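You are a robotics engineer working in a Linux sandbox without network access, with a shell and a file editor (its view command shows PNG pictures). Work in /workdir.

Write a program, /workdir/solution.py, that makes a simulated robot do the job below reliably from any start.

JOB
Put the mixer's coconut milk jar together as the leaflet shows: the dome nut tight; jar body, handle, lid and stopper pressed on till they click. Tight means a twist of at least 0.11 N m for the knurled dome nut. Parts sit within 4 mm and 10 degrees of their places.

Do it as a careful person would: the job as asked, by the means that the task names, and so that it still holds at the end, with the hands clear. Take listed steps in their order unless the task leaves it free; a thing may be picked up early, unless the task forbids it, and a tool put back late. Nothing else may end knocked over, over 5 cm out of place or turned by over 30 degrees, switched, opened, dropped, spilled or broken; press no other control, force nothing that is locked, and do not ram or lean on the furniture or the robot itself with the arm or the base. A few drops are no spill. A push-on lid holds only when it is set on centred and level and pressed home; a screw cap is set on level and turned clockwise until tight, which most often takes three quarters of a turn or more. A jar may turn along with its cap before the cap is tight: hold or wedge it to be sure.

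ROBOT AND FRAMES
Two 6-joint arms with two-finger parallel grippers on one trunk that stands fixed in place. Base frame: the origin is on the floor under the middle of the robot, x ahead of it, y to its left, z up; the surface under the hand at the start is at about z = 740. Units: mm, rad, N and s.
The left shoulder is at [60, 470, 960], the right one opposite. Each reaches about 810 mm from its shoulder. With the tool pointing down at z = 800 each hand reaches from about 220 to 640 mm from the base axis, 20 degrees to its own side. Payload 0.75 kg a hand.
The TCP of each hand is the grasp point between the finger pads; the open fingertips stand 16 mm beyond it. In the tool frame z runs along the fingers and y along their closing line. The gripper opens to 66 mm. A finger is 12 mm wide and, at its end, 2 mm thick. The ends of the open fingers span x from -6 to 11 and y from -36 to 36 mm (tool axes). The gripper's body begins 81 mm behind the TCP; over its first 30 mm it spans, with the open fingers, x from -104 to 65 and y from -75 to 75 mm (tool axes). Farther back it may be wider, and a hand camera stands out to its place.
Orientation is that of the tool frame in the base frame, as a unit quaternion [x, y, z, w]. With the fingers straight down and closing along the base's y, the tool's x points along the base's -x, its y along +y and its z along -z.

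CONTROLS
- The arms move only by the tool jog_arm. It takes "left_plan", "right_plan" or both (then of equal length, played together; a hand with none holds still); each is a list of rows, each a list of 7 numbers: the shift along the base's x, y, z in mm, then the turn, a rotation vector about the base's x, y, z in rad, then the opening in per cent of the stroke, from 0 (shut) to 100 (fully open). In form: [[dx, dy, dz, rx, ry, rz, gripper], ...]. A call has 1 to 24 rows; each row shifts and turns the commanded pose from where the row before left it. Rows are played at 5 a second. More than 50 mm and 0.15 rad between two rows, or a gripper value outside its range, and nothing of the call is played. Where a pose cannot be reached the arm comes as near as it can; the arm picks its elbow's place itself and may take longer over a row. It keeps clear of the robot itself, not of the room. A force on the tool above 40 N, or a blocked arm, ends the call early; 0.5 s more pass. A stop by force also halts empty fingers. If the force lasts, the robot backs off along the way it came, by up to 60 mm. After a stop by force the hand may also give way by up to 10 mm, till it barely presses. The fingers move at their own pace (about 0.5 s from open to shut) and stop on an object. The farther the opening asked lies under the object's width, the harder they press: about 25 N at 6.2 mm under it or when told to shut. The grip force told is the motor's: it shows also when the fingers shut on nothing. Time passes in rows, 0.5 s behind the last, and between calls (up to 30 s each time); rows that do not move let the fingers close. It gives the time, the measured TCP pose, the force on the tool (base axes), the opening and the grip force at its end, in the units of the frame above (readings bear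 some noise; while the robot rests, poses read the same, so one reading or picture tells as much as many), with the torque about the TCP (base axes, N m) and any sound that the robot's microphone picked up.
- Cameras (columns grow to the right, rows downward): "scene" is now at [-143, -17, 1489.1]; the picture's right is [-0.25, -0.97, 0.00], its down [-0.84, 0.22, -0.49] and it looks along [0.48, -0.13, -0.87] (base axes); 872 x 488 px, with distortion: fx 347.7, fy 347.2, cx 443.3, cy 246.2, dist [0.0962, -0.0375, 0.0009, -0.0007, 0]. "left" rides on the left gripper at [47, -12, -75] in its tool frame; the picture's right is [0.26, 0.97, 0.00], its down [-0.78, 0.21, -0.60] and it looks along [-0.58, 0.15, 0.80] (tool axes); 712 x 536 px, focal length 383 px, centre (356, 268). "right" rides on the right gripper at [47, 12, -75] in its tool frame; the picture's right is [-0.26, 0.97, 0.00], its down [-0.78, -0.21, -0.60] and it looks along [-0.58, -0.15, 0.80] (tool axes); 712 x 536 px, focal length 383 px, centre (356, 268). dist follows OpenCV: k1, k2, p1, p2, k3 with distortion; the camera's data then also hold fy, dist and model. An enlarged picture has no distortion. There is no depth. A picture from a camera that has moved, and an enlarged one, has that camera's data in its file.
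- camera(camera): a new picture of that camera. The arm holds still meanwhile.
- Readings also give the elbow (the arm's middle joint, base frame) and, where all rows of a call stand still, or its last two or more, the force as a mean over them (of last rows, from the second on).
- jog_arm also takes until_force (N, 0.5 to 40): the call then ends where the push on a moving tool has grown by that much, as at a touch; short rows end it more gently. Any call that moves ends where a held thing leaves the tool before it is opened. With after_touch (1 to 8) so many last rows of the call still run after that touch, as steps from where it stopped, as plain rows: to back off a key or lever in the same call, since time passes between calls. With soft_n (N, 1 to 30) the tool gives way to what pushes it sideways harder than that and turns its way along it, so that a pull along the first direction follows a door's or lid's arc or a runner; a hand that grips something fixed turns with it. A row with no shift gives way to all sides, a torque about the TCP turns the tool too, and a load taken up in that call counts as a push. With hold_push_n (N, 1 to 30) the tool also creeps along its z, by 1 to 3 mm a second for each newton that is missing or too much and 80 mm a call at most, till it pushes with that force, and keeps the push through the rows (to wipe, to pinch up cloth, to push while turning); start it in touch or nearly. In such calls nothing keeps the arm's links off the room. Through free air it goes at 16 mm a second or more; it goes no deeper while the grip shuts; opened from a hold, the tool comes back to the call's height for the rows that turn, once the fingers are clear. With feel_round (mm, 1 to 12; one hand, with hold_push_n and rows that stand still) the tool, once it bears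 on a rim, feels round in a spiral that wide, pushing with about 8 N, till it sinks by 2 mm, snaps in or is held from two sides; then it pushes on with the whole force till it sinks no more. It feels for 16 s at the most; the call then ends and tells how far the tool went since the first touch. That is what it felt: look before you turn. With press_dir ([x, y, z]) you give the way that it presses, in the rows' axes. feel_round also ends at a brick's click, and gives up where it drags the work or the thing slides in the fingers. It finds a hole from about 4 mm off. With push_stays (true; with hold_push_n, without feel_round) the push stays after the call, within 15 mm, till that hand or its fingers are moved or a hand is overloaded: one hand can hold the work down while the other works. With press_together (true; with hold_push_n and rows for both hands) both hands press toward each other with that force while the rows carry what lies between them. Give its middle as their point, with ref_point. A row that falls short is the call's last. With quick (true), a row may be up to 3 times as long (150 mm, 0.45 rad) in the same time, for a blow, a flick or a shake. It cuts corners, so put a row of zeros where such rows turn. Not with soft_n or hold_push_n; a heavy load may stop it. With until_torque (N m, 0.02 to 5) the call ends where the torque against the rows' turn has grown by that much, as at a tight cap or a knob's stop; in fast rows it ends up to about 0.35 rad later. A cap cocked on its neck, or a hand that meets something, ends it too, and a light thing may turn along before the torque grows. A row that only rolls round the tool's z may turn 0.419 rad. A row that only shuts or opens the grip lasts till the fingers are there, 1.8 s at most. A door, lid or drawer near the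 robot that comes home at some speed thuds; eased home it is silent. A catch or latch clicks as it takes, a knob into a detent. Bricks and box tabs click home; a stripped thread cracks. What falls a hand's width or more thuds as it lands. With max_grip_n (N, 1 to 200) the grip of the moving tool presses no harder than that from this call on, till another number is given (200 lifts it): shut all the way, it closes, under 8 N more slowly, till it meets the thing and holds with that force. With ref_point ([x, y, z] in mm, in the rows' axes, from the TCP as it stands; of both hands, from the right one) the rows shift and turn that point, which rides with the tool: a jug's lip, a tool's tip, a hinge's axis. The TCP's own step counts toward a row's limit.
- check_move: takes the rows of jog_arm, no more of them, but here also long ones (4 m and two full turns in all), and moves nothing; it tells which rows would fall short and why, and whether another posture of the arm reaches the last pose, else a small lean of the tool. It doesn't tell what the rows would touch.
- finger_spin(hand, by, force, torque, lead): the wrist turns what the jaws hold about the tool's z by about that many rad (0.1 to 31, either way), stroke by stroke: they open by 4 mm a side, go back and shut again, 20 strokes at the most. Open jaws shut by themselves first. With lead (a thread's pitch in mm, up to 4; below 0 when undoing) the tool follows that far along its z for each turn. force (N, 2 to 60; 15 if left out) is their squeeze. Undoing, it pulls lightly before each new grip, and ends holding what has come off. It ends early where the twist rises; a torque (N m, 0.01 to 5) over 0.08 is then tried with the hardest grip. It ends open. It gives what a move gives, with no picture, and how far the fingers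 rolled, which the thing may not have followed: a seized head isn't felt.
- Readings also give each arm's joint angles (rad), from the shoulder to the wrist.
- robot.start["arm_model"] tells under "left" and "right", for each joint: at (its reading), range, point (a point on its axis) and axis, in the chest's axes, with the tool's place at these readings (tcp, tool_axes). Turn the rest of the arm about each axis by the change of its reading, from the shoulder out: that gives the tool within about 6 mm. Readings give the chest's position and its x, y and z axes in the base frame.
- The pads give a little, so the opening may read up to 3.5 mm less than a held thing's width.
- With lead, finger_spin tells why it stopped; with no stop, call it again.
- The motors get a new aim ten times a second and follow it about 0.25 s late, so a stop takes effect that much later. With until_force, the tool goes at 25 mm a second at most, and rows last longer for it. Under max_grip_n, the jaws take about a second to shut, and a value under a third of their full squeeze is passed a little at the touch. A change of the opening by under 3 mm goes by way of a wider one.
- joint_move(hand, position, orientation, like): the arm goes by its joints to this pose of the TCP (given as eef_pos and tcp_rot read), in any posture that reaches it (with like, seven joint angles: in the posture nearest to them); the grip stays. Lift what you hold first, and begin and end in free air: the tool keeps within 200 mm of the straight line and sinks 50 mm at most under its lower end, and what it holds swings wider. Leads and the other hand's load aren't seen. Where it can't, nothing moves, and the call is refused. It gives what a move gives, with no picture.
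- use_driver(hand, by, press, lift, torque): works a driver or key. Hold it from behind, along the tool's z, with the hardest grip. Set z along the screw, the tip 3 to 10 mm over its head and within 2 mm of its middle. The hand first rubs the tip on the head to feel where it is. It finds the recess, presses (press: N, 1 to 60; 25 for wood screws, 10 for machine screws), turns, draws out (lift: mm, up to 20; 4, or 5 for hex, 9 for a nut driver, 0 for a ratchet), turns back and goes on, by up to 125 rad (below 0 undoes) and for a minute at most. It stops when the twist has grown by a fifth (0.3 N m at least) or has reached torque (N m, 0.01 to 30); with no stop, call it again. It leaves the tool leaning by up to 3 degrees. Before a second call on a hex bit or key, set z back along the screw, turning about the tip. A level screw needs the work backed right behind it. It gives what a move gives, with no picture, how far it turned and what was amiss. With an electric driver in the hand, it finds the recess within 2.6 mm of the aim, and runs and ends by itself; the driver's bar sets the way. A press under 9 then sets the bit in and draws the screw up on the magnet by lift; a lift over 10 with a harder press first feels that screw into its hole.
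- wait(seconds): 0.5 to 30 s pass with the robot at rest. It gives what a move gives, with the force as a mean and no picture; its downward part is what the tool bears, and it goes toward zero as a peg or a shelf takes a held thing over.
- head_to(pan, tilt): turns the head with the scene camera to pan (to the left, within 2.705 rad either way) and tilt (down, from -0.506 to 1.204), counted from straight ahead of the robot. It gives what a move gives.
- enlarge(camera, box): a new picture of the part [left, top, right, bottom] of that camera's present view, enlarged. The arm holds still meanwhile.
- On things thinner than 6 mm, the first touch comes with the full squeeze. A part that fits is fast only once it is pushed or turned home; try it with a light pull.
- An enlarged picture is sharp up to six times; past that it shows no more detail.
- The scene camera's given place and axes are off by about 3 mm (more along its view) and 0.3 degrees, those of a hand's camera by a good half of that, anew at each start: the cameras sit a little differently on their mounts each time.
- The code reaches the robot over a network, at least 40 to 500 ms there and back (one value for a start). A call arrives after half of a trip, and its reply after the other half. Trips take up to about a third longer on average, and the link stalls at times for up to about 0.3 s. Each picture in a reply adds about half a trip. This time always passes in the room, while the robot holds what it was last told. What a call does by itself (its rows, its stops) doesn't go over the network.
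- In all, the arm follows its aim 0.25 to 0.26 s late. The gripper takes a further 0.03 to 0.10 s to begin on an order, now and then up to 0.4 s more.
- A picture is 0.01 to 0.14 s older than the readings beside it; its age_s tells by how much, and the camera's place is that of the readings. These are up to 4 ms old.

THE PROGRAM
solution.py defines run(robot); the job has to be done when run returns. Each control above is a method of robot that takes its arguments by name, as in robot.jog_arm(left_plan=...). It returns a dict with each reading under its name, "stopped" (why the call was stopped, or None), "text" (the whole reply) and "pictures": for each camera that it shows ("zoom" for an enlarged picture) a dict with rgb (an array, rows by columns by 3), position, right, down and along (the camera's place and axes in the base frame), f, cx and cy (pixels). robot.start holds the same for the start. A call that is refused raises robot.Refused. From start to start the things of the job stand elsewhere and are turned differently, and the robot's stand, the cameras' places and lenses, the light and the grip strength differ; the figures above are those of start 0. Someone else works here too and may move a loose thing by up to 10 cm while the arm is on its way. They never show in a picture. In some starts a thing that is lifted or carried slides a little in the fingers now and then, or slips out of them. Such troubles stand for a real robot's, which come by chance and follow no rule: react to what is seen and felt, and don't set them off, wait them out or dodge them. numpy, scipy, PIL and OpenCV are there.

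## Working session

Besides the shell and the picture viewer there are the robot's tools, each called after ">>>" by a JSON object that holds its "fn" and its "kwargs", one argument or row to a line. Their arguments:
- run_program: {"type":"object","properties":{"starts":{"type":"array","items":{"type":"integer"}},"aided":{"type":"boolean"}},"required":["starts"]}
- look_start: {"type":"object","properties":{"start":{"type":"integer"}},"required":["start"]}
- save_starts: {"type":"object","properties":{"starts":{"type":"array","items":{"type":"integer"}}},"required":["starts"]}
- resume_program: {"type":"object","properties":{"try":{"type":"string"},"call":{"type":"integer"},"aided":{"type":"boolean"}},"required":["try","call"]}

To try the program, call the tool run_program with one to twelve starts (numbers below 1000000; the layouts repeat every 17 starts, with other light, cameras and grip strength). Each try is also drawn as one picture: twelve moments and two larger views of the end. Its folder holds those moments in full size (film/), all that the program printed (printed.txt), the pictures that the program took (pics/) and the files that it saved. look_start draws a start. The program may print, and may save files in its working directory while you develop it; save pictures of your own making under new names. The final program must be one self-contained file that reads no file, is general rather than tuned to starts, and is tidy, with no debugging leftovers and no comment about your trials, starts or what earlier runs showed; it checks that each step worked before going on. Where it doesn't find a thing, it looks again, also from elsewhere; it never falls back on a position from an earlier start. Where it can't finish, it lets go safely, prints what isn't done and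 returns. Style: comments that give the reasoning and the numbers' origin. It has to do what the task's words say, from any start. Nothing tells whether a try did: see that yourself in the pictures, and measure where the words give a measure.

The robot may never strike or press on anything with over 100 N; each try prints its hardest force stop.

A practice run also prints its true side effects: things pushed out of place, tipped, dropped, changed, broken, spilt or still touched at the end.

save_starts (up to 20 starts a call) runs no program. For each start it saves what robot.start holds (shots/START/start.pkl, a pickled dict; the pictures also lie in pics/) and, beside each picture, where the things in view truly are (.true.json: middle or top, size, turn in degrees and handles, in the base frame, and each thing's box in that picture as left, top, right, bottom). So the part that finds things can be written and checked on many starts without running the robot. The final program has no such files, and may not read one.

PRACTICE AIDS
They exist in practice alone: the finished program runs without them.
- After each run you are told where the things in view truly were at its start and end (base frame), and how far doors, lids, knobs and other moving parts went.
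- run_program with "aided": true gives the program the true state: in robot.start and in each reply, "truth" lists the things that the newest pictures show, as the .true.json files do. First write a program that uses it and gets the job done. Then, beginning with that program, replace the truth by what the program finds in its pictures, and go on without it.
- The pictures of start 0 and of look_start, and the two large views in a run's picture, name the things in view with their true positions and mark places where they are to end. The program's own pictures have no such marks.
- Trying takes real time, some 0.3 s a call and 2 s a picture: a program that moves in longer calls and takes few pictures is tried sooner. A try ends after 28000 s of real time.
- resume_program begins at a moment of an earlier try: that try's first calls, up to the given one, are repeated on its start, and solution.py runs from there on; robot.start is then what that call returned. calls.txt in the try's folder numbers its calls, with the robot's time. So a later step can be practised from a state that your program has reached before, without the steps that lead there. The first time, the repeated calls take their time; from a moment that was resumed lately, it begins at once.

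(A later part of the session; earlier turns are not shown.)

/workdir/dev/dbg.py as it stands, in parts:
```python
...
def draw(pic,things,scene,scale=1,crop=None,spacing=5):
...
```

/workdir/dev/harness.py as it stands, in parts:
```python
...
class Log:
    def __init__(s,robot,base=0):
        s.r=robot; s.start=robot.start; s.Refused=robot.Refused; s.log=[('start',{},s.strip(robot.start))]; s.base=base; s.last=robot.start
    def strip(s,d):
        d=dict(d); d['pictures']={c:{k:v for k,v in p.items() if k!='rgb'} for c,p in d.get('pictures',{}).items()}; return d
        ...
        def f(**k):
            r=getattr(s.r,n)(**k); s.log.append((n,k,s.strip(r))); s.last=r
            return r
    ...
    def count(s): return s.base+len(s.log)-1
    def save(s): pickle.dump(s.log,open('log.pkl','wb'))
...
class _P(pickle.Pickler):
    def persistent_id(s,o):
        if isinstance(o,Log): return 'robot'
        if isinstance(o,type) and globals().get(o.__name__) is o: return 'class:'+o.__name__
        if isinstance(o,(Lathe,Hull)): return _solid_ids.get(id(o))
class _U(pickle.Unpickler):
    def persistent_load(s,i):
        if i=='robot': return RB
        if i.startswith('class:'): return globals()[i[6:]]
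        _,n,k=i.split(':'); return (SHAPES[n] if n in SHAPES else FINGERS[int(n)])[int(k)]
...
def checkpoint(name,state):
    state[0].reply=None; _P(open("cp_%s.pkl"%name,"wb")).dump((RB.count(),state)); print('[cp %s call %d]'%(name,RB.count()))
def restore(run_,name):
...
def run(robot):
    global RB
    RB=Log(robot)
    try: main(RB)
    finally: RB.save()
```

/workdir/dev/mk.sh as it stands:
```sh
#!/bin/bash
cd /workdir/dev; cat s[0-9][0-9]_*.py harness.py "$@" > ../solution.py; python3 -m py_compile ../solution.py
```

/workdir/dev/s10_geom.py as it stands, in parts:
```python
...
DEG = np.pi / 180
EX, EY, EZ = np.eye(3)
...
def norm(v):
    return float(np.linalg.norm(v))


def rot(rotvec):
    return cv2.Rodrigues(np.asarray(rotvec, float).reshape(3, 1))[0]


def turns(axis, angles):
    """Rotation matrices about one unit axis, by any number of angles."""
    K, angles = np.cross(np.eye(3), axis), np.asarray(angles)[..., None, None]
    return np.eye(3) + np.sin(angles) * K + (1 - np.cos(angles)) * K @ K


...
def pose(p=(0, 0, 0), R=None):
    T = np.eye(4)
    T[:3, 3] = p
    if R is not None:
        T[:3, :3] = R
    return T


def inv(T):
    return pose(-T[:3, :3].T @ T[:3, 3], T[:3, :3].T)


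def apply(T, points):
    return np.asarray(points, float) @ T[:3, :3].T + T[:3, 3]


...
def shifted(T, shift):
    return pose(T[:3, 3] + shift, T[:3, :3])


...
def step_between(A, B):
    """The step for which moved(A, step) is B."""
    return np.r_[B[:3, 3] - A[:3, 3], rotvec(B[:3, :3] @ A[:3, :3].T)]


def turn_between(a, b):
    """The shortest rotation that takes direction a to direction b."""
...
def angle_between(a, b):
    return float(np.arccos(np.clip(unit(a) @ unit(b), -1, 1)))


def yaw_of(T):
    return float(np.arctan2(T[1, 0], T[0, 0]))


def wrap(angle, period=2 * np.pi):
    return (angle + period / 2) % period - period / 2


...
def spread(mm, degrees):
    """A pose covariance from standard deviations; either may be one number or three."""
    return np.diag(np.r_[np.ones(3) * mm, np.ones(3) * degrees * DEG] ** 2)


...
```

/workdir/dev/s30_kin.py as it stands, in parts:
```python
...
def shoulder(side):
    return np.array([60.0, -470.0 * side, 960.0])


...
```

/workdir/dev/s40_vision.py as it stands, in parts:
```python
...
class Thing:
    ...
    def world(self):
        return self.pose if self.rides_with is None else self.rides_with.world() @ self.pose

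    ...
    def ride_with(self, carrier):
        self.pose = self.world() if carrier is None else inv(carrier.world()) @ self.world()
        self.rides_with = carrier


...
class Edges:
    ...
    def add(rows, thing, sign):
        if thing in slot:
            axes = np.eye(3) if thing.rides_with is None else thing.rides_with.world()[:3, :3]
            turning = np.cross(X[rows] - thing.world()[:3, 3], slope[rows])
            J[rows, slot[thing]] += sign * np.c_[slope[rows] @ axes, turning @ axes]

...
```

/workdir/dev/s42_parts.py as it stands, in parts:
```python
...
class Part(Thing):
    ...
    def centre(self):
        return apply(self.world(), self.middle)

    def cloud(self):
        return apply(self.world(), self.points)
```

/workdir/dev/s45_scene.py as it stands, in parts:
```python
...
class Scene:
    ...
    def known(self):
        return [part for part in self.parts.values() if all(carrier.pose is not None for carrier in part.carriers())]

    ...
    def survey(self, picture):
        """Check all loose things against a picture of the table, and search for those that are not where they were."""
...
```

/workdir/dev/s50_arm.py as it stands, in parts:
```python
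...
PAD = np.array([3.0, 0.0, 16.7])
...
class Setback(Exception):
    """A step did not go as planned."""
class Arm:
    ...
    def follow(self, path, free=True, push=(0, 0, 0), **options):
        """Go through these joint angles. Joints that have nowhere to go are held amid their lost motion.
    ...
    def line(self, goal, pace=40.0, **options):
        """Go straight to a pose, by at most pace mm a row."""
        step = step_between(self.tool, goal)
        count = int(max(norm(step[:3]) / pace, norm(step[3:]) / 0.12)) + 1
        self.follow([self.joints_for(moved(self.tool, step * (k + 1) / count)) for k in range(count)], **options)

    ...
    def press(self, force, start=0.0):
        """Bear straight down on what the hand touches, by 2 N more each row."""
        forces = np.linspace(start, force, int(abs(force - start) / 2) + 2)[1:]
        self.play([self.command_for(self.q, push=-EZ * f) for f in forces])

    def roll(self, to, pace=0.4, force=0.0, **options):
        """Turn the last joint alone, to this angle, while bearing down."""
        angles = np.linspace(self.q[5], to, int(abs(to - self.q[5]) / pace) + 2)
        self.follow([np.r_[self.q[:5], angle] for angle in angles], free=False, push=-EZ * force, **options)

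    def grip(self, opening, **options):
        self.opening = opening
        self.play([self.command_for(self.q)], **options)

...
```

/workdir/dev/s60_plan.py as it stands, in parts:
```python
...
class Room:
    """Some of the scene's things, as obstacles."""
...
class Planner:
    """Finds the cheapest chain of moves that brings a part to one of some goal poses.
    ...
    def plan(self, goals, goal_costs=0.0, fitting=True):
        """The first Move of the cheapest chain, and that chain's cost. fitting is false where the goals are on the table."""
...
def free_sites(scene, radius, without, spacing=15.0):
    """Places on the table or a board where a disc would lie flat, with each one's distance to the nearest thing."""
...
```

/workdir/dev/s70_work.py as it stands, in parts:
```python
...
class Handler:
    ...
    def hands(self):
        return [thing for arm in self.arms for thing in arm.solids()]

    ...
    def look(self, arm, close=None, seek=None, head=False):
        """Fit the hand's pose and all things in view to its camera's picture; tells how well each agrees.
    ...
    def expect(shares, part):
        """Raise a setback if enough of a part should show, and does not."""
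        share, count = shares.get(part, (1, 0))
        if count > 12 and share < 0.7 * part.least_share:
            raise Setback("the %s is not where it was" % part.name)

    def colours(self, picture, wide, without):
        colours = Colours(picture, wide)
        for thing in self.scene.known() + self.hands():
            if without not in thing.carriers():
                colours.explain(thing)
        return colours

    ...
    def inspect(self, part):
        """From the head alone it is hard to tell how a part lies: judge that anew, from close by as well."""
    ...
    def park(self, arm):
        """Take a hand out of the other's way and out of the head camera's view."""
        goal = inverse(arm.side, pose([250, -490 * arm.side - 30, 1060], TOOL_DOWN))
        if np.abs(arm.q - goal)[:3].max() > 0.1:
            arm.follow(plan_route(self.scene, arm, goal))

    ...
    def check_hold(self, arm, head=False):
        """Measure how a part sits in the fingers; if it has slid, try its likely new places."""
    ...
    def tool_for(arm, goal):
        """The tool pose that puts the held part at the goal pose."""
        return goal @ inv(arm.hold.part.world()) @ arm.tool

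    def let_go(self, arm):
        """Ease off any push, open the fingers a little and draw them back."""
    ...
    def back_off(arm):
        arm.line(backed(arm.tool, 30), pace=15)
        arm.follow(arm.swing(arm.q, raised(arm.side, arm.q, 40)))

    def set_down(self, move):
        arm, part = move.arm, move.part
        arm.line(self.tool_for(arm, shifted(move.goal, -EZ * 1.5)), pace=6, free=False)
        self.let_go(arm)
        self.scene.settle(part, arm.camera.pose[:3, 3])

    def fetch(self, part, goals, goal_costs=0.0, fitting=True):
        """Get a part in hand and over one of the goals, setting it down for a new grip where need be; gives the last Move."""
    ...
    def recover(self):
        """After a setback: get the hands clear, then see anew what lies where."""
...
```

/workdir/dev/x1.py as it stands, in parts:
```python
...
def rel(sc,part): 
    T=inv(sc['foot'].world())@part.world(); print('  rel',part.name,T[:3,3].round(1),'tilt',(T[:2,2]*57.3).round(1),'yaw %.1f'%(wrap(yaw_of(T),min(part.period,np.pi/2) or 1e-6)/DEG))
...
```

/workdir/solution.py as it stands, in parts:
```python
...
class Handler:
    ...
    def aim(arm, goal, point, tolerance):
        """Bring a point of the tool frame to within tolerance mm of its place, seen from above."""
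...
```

```bash
cd /workdir/dev; cat > s80_job.py <<'E'


# ---------------------------------------------------------------------------
# The job, in the leaflet's order.
# ---------------------------------------------------------------------------
class Step:
    """One part to be fitted: its point tip goes to the point at on the part it sits on.

    catches are the heights over that seat where it may catch on something, each
    with the play it has there; it is let go at the height stop. It fits in so
    many ways round (0: in any).
    """

    def __init__(self, name, on, at, catches, ways=0, stop=-1.5, clicks=False, tip=(0, 0, 0)):
        self.name, self.on, self.catches, self.ways, self.stop, self.clicks = name, on, catches, ways, stop, clicks
        self.at, self.tip = np.array(at, float), np.array(tip, float)


def on_spindle(name, height, ways=0):
    """The spindle's stud ends 78 mm over the foot's base and its square shank at 66.3 mm."""
    return Step(name, "foot", (0, 0, height), [(78 - height, 1.4), (66.3 - height, 1.0)], ways)


STEPS = (
    on_spindle("bush", 33.5), on_spindle("four-armed beater", 42.6, 4), on_spindle("spacer", 50.8), on_spindle("two-armed beater", 59, 4),
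    # The nut's thread takes 6 mm over its seat.
    Step("nut", "foot", (0, 0, 67), [(11, 1.0)], stop=3.5),
    # No finger fits between the gasket and the foot's wall: it is let go just inside the wall and sinks home.
    Step("gasket", "foot", (0, 0, 30), [(16, 1.2)], stop=12.5),
    Step("sleeve", "foot", (0, 0, 30.8), [(34, 3.0), (7.2, 1.4)]),
    Step("body", "foot", (0, 0, 38), [(91, 3.0), (8, 1.4)], ways=4, clicks=True),
    Step("handle", "body", (70.4, 0, 67.8), [(17.9, 0.6)], ways=1, clicks=True, tip=(6, 0, 54.5)),
    Step("lid", "body", (0, 0, 96.3), [(8.7, 1.4)], clicks=True),
    Step("stopper", "lid", (0, 0, 19.6), [(10.4, 1.0)], clicks=True),
)
# Where to aim next, in units of the play, when a part catches.
PECKS = ((0, 0), (0, 0), (1, 0), (-1, 0), (0, 1), (0, -1), (1.4, 1.4), (-1.4, -1.4), (1.4, -1.4), (-1.4, 1.4))


class Job(Handler):
    def __init__(self, robot):
        super().__init__(robot)
        self.foot, self.done = self.scene["foot"], []

    def seat(self, step, yaw=None):
        """A part's pose when fitted, turned by yaw from the part it sits on; by default as near as may be to its present turn."""
        base = self.scene[step.on].world()
        if yaw is None:
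            yaw = yaw_of(self.scene[step.name].world()) - yaw_of(base)
            yaw -= wrap(yaw, 2 * np.pi / step.ways) if step.ways else 0
        R = rot(EZ * (yaw_of(base) + yaw))
        return pose(apply(base, step.at) - R @ step.tip, R)

    def seats(self, step):
        ways = step.ways or 24
        return [self.seat(step, 2 * np.pi * k / ways) for k in range(ways)]

    def offset(self, step):
        """Where a part's tip is, from its seat."""
        return apply(self.scene[step.name].world(), step.tip) - apply(self.scene[step.on].world(), step.at)

    def site_foot(self):
        """The nut needs an upright hand over the foot, and the other hand has to reach it, too. Move it if it stands ill."""
        scene, foot = self.scene, self.foot
        group = scene.group(foot)
        sites, spare = free_sites(scene, 66, group)
        sites = np.vstack([sites, foot.pose[:3, 3]])
        spare = np.r_[spare, np.linalg.norm(Room(scene, group).points[:, :2] - foot.pose[:2, 3], axis=1).min() - 66]
        right, left = (np.linalg.norm((sites - shoulder(side))[:, :2], axis=1) for side in (1, -1))
        # An upright hand works well up to 540 mm from its shoulder; rolling, it sweeps a circle of 120 mm.
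        costs = left + 5 * np.maximum(right - 540, 0) + 2 * np.maximum(25 - spare, 0)
        if scene["leaflet"].pose is not None:
            costs += 5 * np.maximum(150 - cKDTree(scene["leaflet"].cloud()[:, :2]).query(sites[:, :2])[0], 0)
        costs[-1] += 200 * (foot.pose[2, 2] < np.cos(2 * DEG)) - 45
        if costs.argmin() < len(sites) - 1 or any(arm.hold and arm.hold.part is foot for arm in self.arms):
            site = sites[costs[:-1].argmin()]
            self.set_down(self.fetch(foot, lambda: [pose(site, R) for R in turns(EZ, np.arange(24) * 15 * DEG)], fitting=False))
        self.inspect(foot)

    def body_turn_costs(self, step):
        """The body may sit four ways round: what each would cost when the handle is to go on."""
        body, handle = self.scene["body"], self.scene["handle"]
        if handle.pose is None:
            return 0.0
        saved, costs = (body.pose, body.rides_with), []
        for seat in self.seats(step):
            body.pose, body.rides_with = seat, None
            try:
                costs.append(Planner(self.scene, self.arms, handle).plan(self.seats(STEPS[STEPS.index(step) + 1]))[1])
            except Setback:
                costs.append(np.inf)
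        body.pose, body.rides_with = saved
        return np.minimum(np.array(costs), 60) - min(*costs, 60)

    def watch(self, arm, step):
        """Look at the held part and where it is to go; tells its height over its seat."""
        # The handle and the lid hide their places from the hand's own camera.
        shares = self.check_hold(arm, head=step.name in ("handle", "lid"))
        self.expect(shares, self.scene[step.on])
        return self.offset(step)[2]

    def insert(self, arm, step):
        """Lower the held part past each place where it may catch. If it does, lift it and aim again."""
        part = self.scene[step.name]

        def tool_at(height, aside=(0, 0)):
            return self.tool_for(arm, shifted(self.seat(step), [*aside, height]))

        height = self.watch(arm, step)
        for catch, play in step.catches:
            for number, peck in enumerate(PECKS):
                if number or height > catch + 9:
                    arm.line(tool_at(catch + 6), pace=12)
                    height = self.watch(arm, step)
                for _ in range(2):
                    tip, goal = apply(inv(arm.tool) @ part.world(), step.tip), tool_at(height, play * np.array(peck))
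                    if norm((apply(goal, tip) - apply(arm.tool, tip))[:2]) < 0.5 * play:
                        break
                    self.aim(arm, goal, tip, 0.4 * play)
                    height = self.watch(arm, step)
                arm.line(tool_at(max(catch - 7, step.stop), play * np.array(peck)), pace=3, free=False)
                height = self.watch(arm, step)
                if height < catch - 2.5:
                    break
            else:
                raise Setback("the %s catches on its way down" % step.name)
        if height > step.stop + 1.5:
            arm.line(tool_at(step.stop), pace=5, free=False)

    def press_home(self, arm, step, clicks):
        """Bear down harder and harder till the click is heard; the pads hold about 30 N."""
        for force in (6, 12, 18, 24):
            if self.link.clicks == clicks:
                arm.press(force, force - 6)
        if self.link.clicks == clicks:
            raise Setback("the %s does not click home" % step.name)

    def tighten(self, arm, step):
        """Run the nut down, nearly a turn with each grip, till the twist has risen and the pads slip on it."""
        nut, move, idle = self.scene["nut"], arm.hold, []
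        for stroke in range(14):
            # Bearing down with 10 N keeps the foot from turning along; the first 4 strokes cannot reach the seat.
            push = 3 if stroke < 4 else 10
            arm.roll(2.8 * arm.side, force=push)
            twist = -arm.torque @ arm.tool[:3, 2]
            arm.follow([arm.q], free=False)
            if arm.hold is not None:
                self.attach(step, shifted(self.seat(step), EZ * 5))
                nut.spread, arm.hold = spread((0.3, 0.3, 1), 0.5), None
            arm.grip(move.width + 14)
            arm.roll(-2.9 * arm.side)
            arm.roll(-2.7 * arm.side)
            idle.append(-arm.torque @ arm.tool[:3, 2])
            self.expect(self.look(arm, close=nut), self.foot)
            self.strokes = (twist, idle[-1], self.offset(step)[2])
            if push == 10 and twist - np.median(idle) > 0.14:
                return self.back_off(arm)
            R = turn_between(arm.tool[:3, 2], -EZ) @ arm.tool[:3, :3]
            pad = np.array([0.5, 0, PAD[2]])
            self.aim(arm, pose(apply(self.foot.world(), step.at + EZ * 6) - R @ pad, R), pad, 1.0)
            arm.grip(0)
        raise Setback("the nut does not come tight")

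    def attach(self, step, at):
        part = self.scene[step.name]
        part.pose, part.rides_with, part.spread = at, None, spread(0.7, 1)
        part.ride_with(self.foot)

    def confirm(self, arm, step):
        """Measure where a part has come to rest; if that is not its seat, it counts as loose again."""
        part = self.scene[step.name]
        self.attach(step, self.seat(step))
        part.spread = spread((1.5, 1.5, 4), 4)
        shares = self.look(arm, close=part, head=True)
        miss, tilt = norm(self.offset(step)), angle_between(part.world()[:3, 2], EZ)
        self.last = (shares.get(part), miss, tilt / DEG)
        if shares.get(part, (0, 0))[0] < 0.7 * part.least_share or miss > 3.5 or tilt > 7 * DEG:
            part.ride_with(None)
            raise Setback("the %s is not in its seat" % step.name)
        part.spread = spread(0.7, 1)

    def fit_part(self, step):
        part = self.scene[step.name]
        costs = self.body_turn_costs(step) if step.name == "body" else 0.0
        arm = self.fetch(part, lambda: self.seats(step), costs).arm
        clicks = self.link.clicks
        self.insert(arm, step)
        if step.clicks:
            self.press_home(arm, step, clicks)
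        if step.name == "nut":
            self.tighten(arm, step)
        else:
            self.let_go(arm)
        self.confirm(arm, step)

    def attempt(self, action, *arguments):
        for tries_left in range(5, -1, -1):
            try:
                return action(*arguments)
            except Setback as setback:
                print(setback)
                if not tries_left:
                    raise
                self.recover()

    def work(self):
        self.survey()
        self.attempt(self.site_foot)
        for step in STEPS:
            self.attempt(self.fit_part, step)
            self.done.append(step)
        for arm in self.arms:
            self.park(arm)
E
cat > x2.py <<'E'
# ---- logging hooks
NSHOT=[0]; LOGF=open('log.txt','w')
def lg(*a): print(*a,file=LOGF,flush=True)
def tr(*names):
    t=RB.last.get('truth'); t=t['things'] if isinstance(t,dict) else t
    return ' TRUE '+' | '.join('%s %s y%s t%s'%(x['name'][-6:],[int(v) for v in x['centre']],x['yaw'],x['tilt']) for x in t if any(n in x['name'] for n in names) and 'board' not in x['name'] and 'leaflet' not in x['name']) if t else ''
def shot(pics,H,things=None):
    NSHOT[0]+=1; allt=H.scene.known()+H.hands(); show=H.scene.known()+[f for a in H.arms for f in a.fingers]
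    ims=[draw(p,show,allt,spacing=7) for p in pics]; cv2.imwrite('look%03d.jpg'%NSHOT[0],np.hstack([cv2.resize(i,None,fx=480/len(i),fy=480/len(i))[:479] for i in ims]),[1,80])
def hook(cls,name):
    def deco(f):
        orig=getattr(cls,name); setattr(cls,name,lambda *a,**k:f(orig,*a,**k))
    return deco
D=lambda s:'%.1fmm %.1fd'%(norm(s[:3]),norm(s[3:])/DEG)
def where(p): return 'NONE' if p.pose is None else '%s y%.0f t%.0f'%(p.centre().round(),yaw_of(p.world())/DEG,angle_between(p.world()[:3,2],EZ)/DEG)
CUR=[None]
@hook(Handler,'look')
def _(o,H,arm,close=None,seek=None,**k):
    before=arm.tool; rel={p:p.pose for p in H.scene.known()}
    sh=o(H,arm,close,seek,**k); shot(H.pictures,H); H.pictures=None; st=CUR[0]
    W=[p for p in sh if p in (close,seek) or (st and p.name in (st.name,st.on)) or (not st and p.name=='foot')]
    off=H.offset(st).round(1) if st and H.scene[st.name].pose is not None and norm(H.offset(st)[:2])<30 else None
    lg('  L%d #%d'%(NSHOT[0],RB.count()),arm.name[0],D(step_between(before,arm.tool)),'|',' | '.join('%s %.2f/%d %s'%(p.name[:6],*sh[p],D(step_between(rel[p],p.pose))) for p in W),'' if off is None else 'off %s rot %s'%(off,(step_between(H.seat(st),H.scene[st.name].world())[3:]/DEG).round(1)),tr(st.name,st.on) if off is not None else '')
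    return sh
@hook(Handler,'survey')
def _(o,H):
    m=H.link.mosaic; P=[]
    def mm(*a): P.append(m(*a)); return P[-1]
    H.link.mosaic=mm; o(H); del H.link.mosaic; NSHOT[0]+=1; cv2.imwrite('look%03d.jpg'%NSHOT[0],draw(P[0],H.scene.known(),H.scene.known()))
    lg('SURVEY L%d #%d'%(NSHOT[0],RB.count()),'; '.join('%s %s'%(n[:6],where(p)) for n,p in H.scene.parts.items() if p.rides_with is None))
@hook(Scene,'search')
def _(o,sc,part,colours,second=None,hands=()):
    b=where(part); t=time.time(); r=o(sc,part,colours,second,hands)
    if hands:
        shot([colours.picture]+[second]*(second is not None),HH[0])
        lg(' INSPECT L%d #%d %.0fs'%(NSHOT[0],RB.count(),time.time()-t),part.name,b,'->',where(part),['%.2f t%.0f'%(s,angle_between(T[:3,2],EZ)/DEG) for _,s,T in sorted(r,key=lambda r:-r[0])[:4]],tr(part.name))
    return r
@hook(Planner,'plan')
def _(o,P,*a,**k):
    t=time.time(); m,c=o(P,*a,**k); L=lambda T,i: round(angle_between((T@P.grips.poses[i])[:3,2],-EZ)/DEG)
    lg(' PLAN %s %.1fs cost %.1f'%(P.part.name,time.time()-t,c),[(n[0],int(i),L(a,i),L(b,i),b[:2,3].round().tolist(),b[2,:3].round(1).tolist()) for n,a,b,i in P.chain]); return m,c
@hook(Handler,'take')
def _(o,H,m):
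    o(H,m); lg(' TOOK w%.1f'%m.arm.width,'q',m.arm.q,'inhand',(step_between(inv(m.grip),inv(m.arm.tool)@m.part.world())*[1,1,1,57.3,57.3,57.3]).round(1),where(m.part),tr(m.part.name))
@hook(Link,'call')
def _(o,L,control,**k):
    r=o(L,control,**k)
    for l in r['text'].split('\n'):
        if 'heard' in l: lg('  #%d'%RB.count(),l[:100],[a.force for a in L.arms if a.hold])
    if r['stopped']: lg('  #%d STOP'%RB.count(),r['stopped'])
    return r
@hook(Arm,'press')
def _(o,a,f,s=0): o(a,f,s); lg('  press',f,a.force,'z %.1f w %.1f'%(a.tool[2,3],a.width))
@hook(Arm,'roll')
def _(o,a,to,**k): o(a,to,**k); lg('  roll %.1f'%to,k,'twist %.3f'%(-a.torque@a.tool[:3,2]),'z %.1f w %.1f'%(a.tool[2,3],a.width),a.force) if to*a.side>-2.8 else 0
@hook(Job,'insert')
def _(o,H,arm,step): lg(' INSERT q',arm.q); checkpoint('in_'+step.name[:4],(H.link,H)); o(H,arm,step)
@hook(Job,'fit_part')
def _(o,H,step):
    CUR[0]=step; lg('=====',step.name,'#%d'%RB.count(),'t%.0f'%RB.clock)
    if step.name not in SEEN_CP: SEEN_CP.add(step.name); checkpoint(step.name[:4],(H.link,H))
    try: o(H,step)
    except Setback as e: lg('SETBACK #%d'%RB.count(),e,'@',[f.name for f in traceback.extract_tb(e.__traceback__) if f.name not in('_','<lambda>')]); raise
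    lg(' DONE',H.last,tr(step.name,step.on)); print(step.name[:4],end=' ')
SEEN_CP=set(); HH=[None]
def steps_from(H,name,only=None):
    HH[0]=H; k=[s.name[:4] for s in STEPS].index(name[:4])
    for step in STEPS[k:][:only]: H.attempt(H.fit_part,step)
    for a in H.arms: H.park(a)
E
python3 - <<'E'
s=open('/workdir/dev/harness.py').read()
s=s.replace("s.last=r\n","s.last=r; s.clock=r.get('clock',s.clock)\n").replace("s.last=robot.start","s.last=robot.start; s.clock=0")
s=s.replace("; print('[cp %s call %d]'%(name,RB.count()))","; lg('[cp %s call %d]'%(name,RB.count()))").replace("state[0].reply=None; ","")
s=s.replace("        if isinstance(o,(Lathe,Hull))","        if isinstance(o,Step): return 'step:%d'%STEPS.index(o)\n        if isinstance(o,(Lathe,Hull))").replace("        if i.startswith('class:')","        if i.startswith('step:'): return STEPS[int(i[5:])]\n        if i.startswith('class:')")
s=s.replace("    finally: RB.save()","    except Exception as e: lg(traceback.format_exc()); print('EXC',repr(e)[:200])\n    finally: RB.save()")
open('/workdir/dev/harness.py','w').write(s)
E
cat > e22.py <<'E'
def main(rb):
    H=HH[0]=Job(rb); H.survey(); H.attempt(H.site_foot); steps_from(H,'gasket')
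E
./mk.sh x2.py e22.py
```

```text
(no output)
```

>>> {"fn": "run_program", "kwargs": {
  "starts": [31],
  "aided": true
}}

```text
start 31: the program ran to its end; ended at 385 s after 268 calls; force stops 0; side effects: mj jar is still touched; picture: runs/039_start31/film.png
truly, at the start (base frame, mm): jar foot middle [465.0, -181.0, 779.0], turned -10.0 degrees; black seal bush middle [288.0, -340.0, 763.0], turned -90.0 degrees; four-armed beater middle [288.0, -470.0, 763.0], turned -90.0 degrees; brass spacer middle [353.0, -340.0, 763.0], turned -90.0 degrees; two-armed beater middle [368.0, -470.0, 763.0], turned -90.0 degrees; red gasket middle [489.0, -542.0, 754.0], turned -39.0 degrees; filter sleeve middle [474.0, 260.0, 789.0], turned -120.0 degrees; knurled dome nut middle [502.0, -448.0, 762.0], turned 6.0 degrees; jar body middle [492.0, 14.0, 804.0], turned 162.0 degrees; jar handle middle [279.0, -187.0, 755.0], turned 131.0 degrees; milk jar lid middle [324.0, 223.0, 766.0], turned -167.0 degrees; white stopper middle [415.0, -435.0, 768.0], turned -95.0 degrees; jar parts board middle [365.0, 84.0, 788.0], turned -89.0 degrees; beater parts board middle [388.0, -415.0, 753.0], turned -90.0 degrees; jar leaflet middle [715.0, -239.0, 873.0], turned -85.0 degrees
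truly, at the end (base frame, mm): jar foot middle [246.0, -557.0, 959.0], turned -173.0 degrees; black seal bush middle [288.0, -340.0, 763.0], turned -90.0 degrees; four-armed beater middle [288.0, -470.0, 763.0], turned -90.0 degrees; brass spacer middle [353.0, -340.0, 763.0], turned -90.0 degrees; two-armed beater middle [368.0, -470.0, 763.0], turned -90.0 degrees; red gasket middle [247.0, -554.0, 954.0], turned -28.0 degrees; filter sleeve middle [245.0, -560.0, 999.0], turned -40.0 degrees; knurled dome nut middle [502.0, -448.0, 762.0], turned 6.0 degrees; jar body middle [255.0, -564.0, 1010.0], turned 7.0 degrees; jar handle middle [279.0, -187.0, 755.0], turned 131.0 degrees; milk jar lid middle [324.0, 223.0, 766.0], turned -167.0 degrees; white stopper middle [415.0, -435.0, 768.0], turned -95.0 degrees; beater parts board middle [388.0, -415.0, 753.0], turned -90.0 degrees; red tape gun middle [522.0, 518.0, 769.0], turned 0.0 degrees; brown carton right bottom flap middle [407.0, 708.0, 744.0], turned to -0.0 degrees (shut 90.0, open 0.0); brown carton back bottom flap middle [403.0, 741.0, 751.0], turned to 0.0 degrees (shut 90.0, open 0.0)
truly, parts that move: brown carton right bottom flap turns from 90 (shut) to 0 (open) degrees: -0 at the start, -0 to -0 on the way, -0 at the end; brown carton back bottom flap turns from 90 (shut) to 0 (open) degrees: 0 at the start, 0 to 0 on the way, 0 at the end
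gask slee the body does not click home
the body does not click home
EXC TypeError("'NoneType' object is not subscriptable")
```

```bash
cd /workdir; ls; ls dev; cat runs/039_start31/log.txt | cut -c1-220 | tail -120
```

```text
__pycache__
dev
mont.py
pics
runs
shots
solution.py
start0
survey.py
base.py
c1.py
c2.py
cal_007_start0.pkl
cal_007_start17.pkl
d1.py
d2.py
d3.py
dall.sh
dbg.py
e1.py
e10.py
e11.py
e12.py
e13.py
e14.py
e15.py
e16.py
e17.py
e18.py
e19.py
e2.py
e20.py
e21.py
e22.py
e3.py
e4.py
e5.py
e6.py
e7.py
e8.py
e9.py
g1.py
g2.py
g3.pkl
g3.py
g4.py
gfit_shapes.py
h1.py
h2.py
h3.py
harness.py
k1.py
k2.py
k3.py
k4.py
k5.py
k6.py
k7.py
k8.py
kin0.py
lg.py
mk.sh
o1.txt
o2.txt
off.py
old
p1.py
p2.py
p3.py
s10_geom.py
s20_solids.py
s30_kin.py
s40_vision.py
s42_parts.py
s45_scene.py
s50_arm.py
s55_link.py
s60_plan.py
s70_work.py
s80_job.py
sc17.pkl
sc18.pkl
sc19.pkl
sc20.pkl
sc21.pkl
sc22.pkl
sc23.pkl
sc24.pkl
sc25.pkl
sc26.pkl
sc27.pkl
sc28.pkl
sc29.pkl
sc30.pkl
sc31.pkl
sc32.pkl
sc33.pkl
sfit.py
top.py
v1.py
x0.py
x1.py
x2.py
  L24 #96 r 1.8mm 0.3d | foot 0.80/792 3.8mm 1.0d | gasket 0.96/446 0.3mm 0.4d off [ 0.3 -0.2 -0.1] rot [-0.1 -0.1 -0. ]  TRUE r foot [376, -136, 779] y1.0 t0 | gasket [376, -136, 774] y144.0 t0
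 DONE ((np.float64(0.9637204301253384), np.float64(446.25)), 0.3379211287195671, 0.19137945583622457)  TRUE r foot [376, -136, 779] y1.0 t0 | gasket [376, -136, 774] y144.0 t0
===== sleeve #96 t144
[cp slee call 96]
  L25 #99 l 4.8mm 3.1d | foot 0.88/83 1.3mm 0.5d | sleeve 0.70/169 2.3mm 0.5d  
 INSPECT L26 #102 2s sleeve [479. 260. 789.] y-13 t0 -> [479. 260. 789.] y-12 t0 ['0.66 t0', '0.65 t0', '0.08 t1', '0.10 t89']  TRUE sleeve [474, 260, 789] y-120.0 t0
 PLAN sleeve 4.0s cost 11.3 [('l', 261, 30, 30, [380.0, -137.0], [0.0, 0.0, 1.0])]
  L27 #105 l 1.4mm 0.3d | foot 1.00/9 0.2mm 0.1d | sleeve 0.84/514 1.4mm 3.0d  
  L28 #107 l 0.3mm 0.0d | sleeve 0.78/187 0.6mm 0.9d  
  L29 #111 l 0.4mm 0.0d | sleeve 0.74/214 0.5mm 1.2d  
  L30 #116 l 0.0mm 0.0d | sleeve 0.69/328 1.3mm 2.3d  
 TOOK w4.2 q [ 0.73  0.47  1.69 -0.62  1.16 -1.13] inhand [-1.9  1.4 -1.7 -0.2  0.5 -2.7] [478. 256. 814.] y-15 t1  TRUE sleeve [473, 256, 816] y-125.0 t1
  L31 #119 l 2.3mm 0.3d | foot 0.84/101 1.0mm 0.7d | sleeve 0.72/336 0.3mm 1.5d off [ 0.2  2.2 26.3] rot [0.2 0.1 0. ]  TRUE r foot [376, -136, 779] y1.0 t0 | sleeve [376, -135, 847] y132.0 t1
 INSERT q [ 1.1   0.97  0.64 -0.22  1.06 -2.81]
[cp in_slee call 119]
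  L32 #121 l 0.1mm 0.0d | foot 0.84/102 0.2mm 0.1d | sleeve 0.71/336 0.1mm 1.6d off [ 0.2  1.9 26.2] rot [0.1 0.1 0. ]  TRUE r foot [376, -136, 779] y1.0 t0 | sleeve [376, -135, 847] y132.0 t1
  L33 #124 l 0.3mm 0.1d | foot 0.87/102 0.4mm 0.2d | sleeve 0.73/337 0.2mm 1.3d off [ 0.7 -0.7 25.2] rot [-0.4  0.1  0. ]  TRUE r foot [376, -136, 779] y1.0 t0 | sleeve [377, -137, 847] y132.0 t0
  L34 #127 l 0.1mm 0.0d | foot 0.84/102 0.2mm 0.1d | sleeve 0.71/338 0.2mm 1.7d off [ 0.4  1.9 25.8] rot [0.2 0.  0. ]  TRUE r foot [376, -136, 779] y1.0 t0 | sleeve [376, -135, 847] y132.0 t1
  L35 #130 l 0.1mm 0.0d | foot 0.84/97 0.2mm 0.1d | sleeve 0.70/321 0.1mm 1.5d off [-0.   1.4 12.4] rot [0.1 0.1 0. ]  TRUE r foot [376, -136, 779] y1.0 t0 | sleeve [376, -135, 834] y132.0 t1
  L36 #136 l 0.3mm 0.1d | foot 0.83/119 0.8mm 0.0d | sleeve 0.71/333 0.2mm 1.3d off [-0.5 -1.  12.2] rot [-0.3  0.1  0. ]  TRUE r foot [376, -136, 779] y1.0 t0 | sleeve [376, -137, 834] y132.0 t0
  L37 #142 l 0.3mm 0.1d | foot 0.85/106 0.5mm 0.1d | sleeve 0.70/328 0.4mm 1.3d off [-0.5  1.1 13.9] rot [ 0.1  0.2 -0. ]  TRUE r foot [376, -136, 779] y1.0 t0 | sleeve [376, -135, 836] y131.0 t1
  L38 #145 l 0.1mm 0.0d | foot 0.91/85 0.5mm 0.0d | sleeve 0.74/299 0.4mm 1.2d off [ 0.5  0.9 -1.7] rot [0.1 0.3 0. ]  TRUE r foot [376, -136, 779] y1.0 t0 | sleeve [377, -135, 819] y132.0 t1
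  L39 #152 l 1.3mm 0.2d | foot 0.87/355 0.6mm 0.2d | sleeve 0.76/580 1.4mm 1.1d off [ 0.6  0.9 -0.9] rot [-0.1 -0.2  0. ]  TRUE r foot [376, -136, 779] y1.0 t0 | sleeve [376, -136, 819] y132.0 t0
 DONE ((np.float64(0.7595312829730144), np.float64(580.6499999999996)), 1.4209505229134194, 0.28677950135145813)  TRUE r foot [376, -136, 779] y1.0 t0 | sleeve [376, -136, 819] y132.0 t0
===== body #152 t214
[cp body call 152]
 PLAN handle 0.5s cost 15.3 [('r', 18, 49, 10, [380.0, -73.0], [0.0, 0.0, 1.0])]
 PLAN handle 0.5s cost 15.2 [('r', 18, 49, 10, [317.0, -138.0], [0.0, 0.0, 1.0])]
 PLAN handle 0.7s cost 27.3 [('l', 62, 41, 41, [462.0, 111.0], [0.9, 0.0, 0.5]), ('r', 20, 29, 30, [382.0, -201.0], [0.0, 0.0, 1.0])]
 PLAN handle 0.5s cost 15.3 [('r', 18, 49, 10, [445.0, -136.0], [0.0, 0.0, 1.0])]
  L40 #154 l 0.3mm 0.3d | foot 0.96/74 0.8mm 0.0d | body 0.81/114 0.8mm 1.1d  
 INSPECT L41 #157 5s body [496.  13. 805.] y162 t0 -> [496.  13. 805.] y162 t0 ['0.74 t0', '0.69 t0', '0.67 t0', '0.63 t0']  TRUE r body [492, 14, 804] y162.0 t0
 PLAN body 1.5s cost 8.0 [('r', 115, 8, 7, [380.0, -138.0], [0.0, 0.0, 1.0])]
  L42 #161 r 1.0mm 0.1d | foot 0.95/42 0.5mm 0.1d | body 0.81/158 1.8mm 0.3d  
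  L43 #163 r 1.6mm 0.5d | foot 0.93/59 1.0mm 0.1d | body 0.62/103 2.6mm 1.7d  
  L44 #166 r 0.8mm 0.1d | foot 0.89/50 0.8mm 0.2d | body 0.51/88 1.9mm 1.9d  
  L45 #171 r 0.9mm 0.4d | foot 0.92/116 0.2mm 0.1d | body 0.55/159 2.2mm 0.7d  
  L46 #174 r 0.4mm 0.1d | foot 0.92/103 0.4mm 0.1d | body 0.65/152 0.5mm 0.7d  
 TOOK w3.6 q [ 0.81  0.93  0.7  -0.01  1.42 -1.83] inhand [ 1.3 -0.3  1.3 -0.1 -0.5  0.8] [497.  11. 826.] y163 t1  TRUE r body [492, 11, 829] y159.0 t1
  L47 #177 r 0.7mm 0.3d | foot 0.67/150 0.6mm 0.3d | body 0.63/140 1.0mm 1.4d off [  2.6  -1.3 102.7] rot [-0.9  0.2 -0.9]  TRUE r foot [376, -136, 779] y1.0 t0 | r body [368, -138, 935] y177.0 t1
 INSERT q [ 0.72  0.13  1.66  0.04  1.26 -2.24]
[cp in_body call 177]
  L48 #179 r 0.2mm 0.0d | foot 0.68/152 0.2mm 0.1d | body 0.64/141 0.5mm 1.2d off [  2.7  -1.7 103.1] rot [-1.   0.2 -2.2]  TRUE r foot [376, -136, 779] y1.0 t0 | r body [368, -139, 935] y177.0 t1
  L49 #182 r 0.2mm 0.0d | foot 0.63/154 0.1mm 0.1d | body 0.64/140 0.2mm 0.7d off [-0.   0.5 97.7] rot [-0.2 -0.  -0.8]  TRUE r foot [376, -136, 779] y1.0 t0 | r body [365, -138, 929] y179.0 t0
  L50 #185 r 0.1mm 0.1d | foot 0.62/168 0.9mm 0.2d | body 0.55/120 0.2mm 0.5d off [ 0.4 -0.3 83.4] rot [-0.3  0.  -0.9]  TRUE r foot [376, -136, 779] y1.0 t0 | r body [365, -138, 914] y180.0 t1
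  L51 #188 r 0.6mm 0.1d | foot 0.85/152 0.4mm 0.1d | body 0.59/116 2.9mm 1.7d off [ 1.4 -2.1 12.8] rot [-1.4  0.   1. ]  TRUE r foot [376, -136, 779] y1.0 t0 | r body [366, -138, 844] y-180.0 t0
  L52 #191 r 0.2mm 0.0d | foot 0.77/144 0.4mm 0.3d | body 0.64/115 0.4mm 0.2d off [-0.2 -0.5 12.9] rot [-1.1  0.4  0.1]  TRUE r foot [376, -136, 779] y1.0 t0 | r body [365, -136, 845] y179.0 t1
  L53 #194 r 0.3mm 0.0d | foot 0.69/142 0.3mm 0.1d | body 0.44/114 1.0mm 0.5d off [ 1.1 -0.9  1.1] rot [-0.3 -0.4  0.3]  TRUE r foot [376, -136, 779] y1.0 t0 | r body [365, -137, 833] y179.0 t2
  L54 #197 r 0.2mm 0.0d | foot 0.68/138 0.2mm 0.5d | body 0.42/89 0.1mm 0.1d off [ 1.  -1.   0.8] rot [-0.3 -0.5  0.8]  TRUE r foot [376, -136, 779] y1.0 t0 | r body [365, -137, 832] y179.0 t2
  press 6 [-0.8 -0.5  9.2] z 880.1 w 3.6
  press 12 [-1.8 -0.1 14.2] z 879.6 w 3.6
  press 18 [ 0.5  0.9 15.5] z 876.6 w 4.2
  press 24 [-0.4 -1.3 18.9] z 870.7 w 5.3
SETBACK #202 the body does not click home @ ['fit_part', 'press_home']
SURVEY L55 #210 foot [ 376. -152.  779.] y89 t0; bush [ 293. -341.  763.] y-92 t0; four-a [ 293. -471.  763.] y-90 t0; spacer [ 357. -340.  763.] y-89 t0; two-ar [ 373. -471.  763.] y-90 t0; nut [ 506. -448.  762.] y0 t0
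===== body #210 t298
 PLAN handle 0.7s cost 18.3 [('r', 18, 48, 10, [377.0, -88.0], [0.0, 0.0, 1.0])]
 PLAN handle 0.8s cost 18.2 [('r', 18, 48, 10, [311.0, -151.0], [0.0, 0.0, 1.0])]
 PLAN handle 0.8s cost 25.1 [('l', 62, 42, 41, [306.0, 117.0], [0.9, 0.0, 0.5]), ('r', 17, 59, 0, [375.0, -216.0], [0.0, 0.0, 1.0])]
 PLAN handle 0.7s cost 18.3 [('r', 18, 48, 10, [440.0, -153.0], [0.0, 0.0, 1.0])]
 PLAN body 3.6s cost 7.3 [('r', 115, 4, 7, [376.0, -152.0], [0.0, 0.0, 1.0])]
  L56 #213 r 1.3mm 0.3d | foot 0.93/97 1.2mm 0.6d | body 0.33/136 1.1mm 0.5d off [ -2.   -0.1 103.5] rot [ 0.   0.1 -1.2]  TRUE r foot [371, -152, 779] y0.0 t0 | r body [358, -153, 942] y176.0 t2
  L57 #216 r 0.4mm 0.0d | foot 0.96/96 0.3mm 0.0d | body 0.34/140 0.3mm 0.1d off [ -1.8   0.3 103.8] rot [-0.   0.2 -1.2]  TRUE r foot [371, -152, 779] y0.0 t0 | r body [359, -152, 942] y177.0 t2
 INSERT q [ 0.68  0.07  1.76  0.09  1.21 -2.31]
[cp in_body call 216]
  L58 #218 r 0.2mm 0.0d | foot 0.95/96 0.1mm 0.0d | body 0.34/139 0.1mm 0.0d off [ -1.7   0.5 103.9] rot [-0.   0.2 -1.1]  TRUE r foot [371, -152, 779] y0.0 t0 | r body [359, -152, 943] y177.0 t2
  L59 #221 r 0.2mm 0.0d | foot 0.95/98 0.3mm 0.0d | body 0.35/140 0.2mm 0.1d off [ -1.5   0.8 103.9] rot [-0.1  0.3 -1.1]  TRUE r foot [371, -152, 779] y0.0 t0 | r body [359, -152, 943] y177.0 t2
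  L60 #224 r 0.5mm 0.1d | foot 0.72/137 1.8mm 0.0d | body 0.33/136 0.1mm 0.1d off [ 0.1 -2.1 96.4] rot [ 0.1  0.  -0.2]  TRUE r foot [371, -152, 779] y0.0 t0 | r body [360, -154, 933] y178.0 t2
  L61 #227 r 0.2mm 0.1d | foot 0.78/126 0.4mm 0.1d | body 0.33/136 0.1mm 0.0d off [-0.2 -2.7 96.2] rot [ 0.   0.  -0.2]  TRUE r foot [371, -152, 779] y0.0 t0 | r body [360, -155, 932] y178.0 t2
  L62 #230 r 0.6mm 0.1d | foot 0.81/122 1.9mm 0.2d | body 0.31/134 0.1mm 0.1d off [ 0.5  2.  95. ] rot [0.4 0.  0.3]  TRUE r foot [371, -152, 779] y0.0 t0 | r body [361, -152, 933] y178.0 t3
  L63 #233 r 0.1mm 0.0d | foot 0.80/124 0.0mm 0.1d | body 0.60/140 1.0mm 0.7d off [  1.    4.3 102.1] rot [ 2.2 -0.  -1.1]  TRUE r foot [371, -152, 779] y0.0 t0 | r body [361, -152, 934] y178.0 t3
  L64 #237 r 0.1mm 0.1d | foot 0.80/108 0.5mm 0.1d | body 0.61/135 0.4mm 0.2d off [ -0.5  -0.1 101.4] rot [-0.   0.1 -0.1]  TRUE r foot [371, -152, 779] y0.0 t0 | r body [360, -154, 933] y179.0 t1
  L65 #240 r 0.1mm 0.0d | foot 0.83/119 0.3mm 0.3d | body 0.63/132 0.3mm 0.2d off [-0.1  0.3 84.4] rot [-0.2  0.2 -0.2]  TRUE r foot [371, -152, 779] y0.0 t0 | r body [360, -153, 916] y180.0 t1
  L66 #243 r 0.3mm 0.0d | foot 0.78/151 0.4mm 0.1d | body 0.66/114 2.8mm 1.7d off [ 1.3 -2.7 14.1] rot [-1.3 -0.3  1. ]  TRUE r foot [371, -152, 779] y0.0 t0 | r body [360, -154, 846] y179.0 t1
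  L67 #249 r 0.2mm 0.0d | foot 0.78/154 0.3mm 0.1d | body 0.70/114 0.3mm 0.2d off [ 1.9  1.3 15.3] rot [-0.4 -0.4 -0.3]  TRUE r foot [371, -152, 779] y0.0 t0 | r body [361, -150, 848] y178.0 t2
  L68 #252 r 0.1mm 0.1d | foot 0.78/148 0.2mm 0.1d | body 0.68/111 0.1mm 0.3d off [ 0.3 -0.2 15. ] rot [-0.7  0.1 -0.4]  TRUE r foot [371, -152, 779] y0.0 t0 | r body [360, -151, 847] y179.0 t1
  L69 #255 r 0.2mm 0.1d | foot 0.74/148 0.1mm 0.4d | body 0.61/110 0.9mm 0.9d off [0.6 0.2 1.8] rot [ 0.4  0.8 -0.4]  TRUE r foot [371, -152, 779] y0.0 t0 | r body [361, -152, 834] y179.0 t2
  press 6 [1.  1.  8.8] z 874.1 w 3.4
  press 12 [ 0.4  0.2 13.2] z 874.0 w 3.4
  press 18 [ 1.1  1.3 16.6] z 872.3 w 3.7
  press 24 [-0.4 -1.3 19.1] z 868.4 w 4.9
SETBACK #260 the body does not click home @ ['fit_part', 'press_home']
  #261 heard: snap [array([ -0.1,   1.2, -10.7])]
SURVEY L70 #268 foot NONE; bush [ 292. -340.  763.] y-96 t0; four-a [ 293. -470.  763.] y-90 t0; spacer [ 357. -340.  763.] y-89 t0; two-ar [ 373. -470.  763.] y-90 t0; nut [ 506. -448.  762.] y1 t0; handle [ 288. -190. 
===== body #268 t383
Traceback (most recent call last):
  File "solution.py", line 2050, in run
    try: main(RB)
         ~~~~^^^^
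  File "solution.py", line 2123, in main
    H=HH[0]=Job(rb); H.survey(); H.attempt(H.site_foot); steps_from(H,'gasket')
                                                         ~~~~~~~~~~^^^^^^^^^^^^
  File "solution.py", line 2120, in steps_from
    for step in STEPS[k:][:only]: H.attempt(H.fit_part,step)
                                  ~~~~~~~~~^^^^^^^^^^^^^^^^^
  File "solution.py", line 1994, in attempt
    return action(*arguments)
  File "solution.py", line 2064, in <lambda>
    orig=getattr(cls,name); setattr(cls,name,lambda *a,**k:f(orig,*a,**k))
                                                           ~^^^^^^^^^^^^^
  File "solution.py", line 2114, in _
    try: o(H,step)
         ~^^^^^^^^
  File "solution.py", line 1979, in fit_part
    costs = self.body_turn_costs(step) if step.name == "body" else 0.0
            ~~~~~~~~~~~~~~~~~~~~^^^^^^
  File "solution.py", line 1881, in body_turn_costs
    for seat in self.seats(step):
                ~~~~~~~~~~^^^^^^
  File "solution.py", line 1851, in seats
    return [self.seat(step, 2 * np.pi * k / ways) for k in range(ways)]
            ~~~~~~~~~^^^^^^^^^^^^^^^^^^^^^^^^^^^^
  File "solution.py", line 1846, in seat
    R = rot(EZ * (yaw_of(base) + yaw))
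                  ~~~~~~^^^^^^
  File "solution.py", line 88, in yaw_of
    return float(np.arctan2(T[1, 0], T[0, 0]))
                            ~^^^^^^
TypeError: 'NoneType' object is not subscriptable
```

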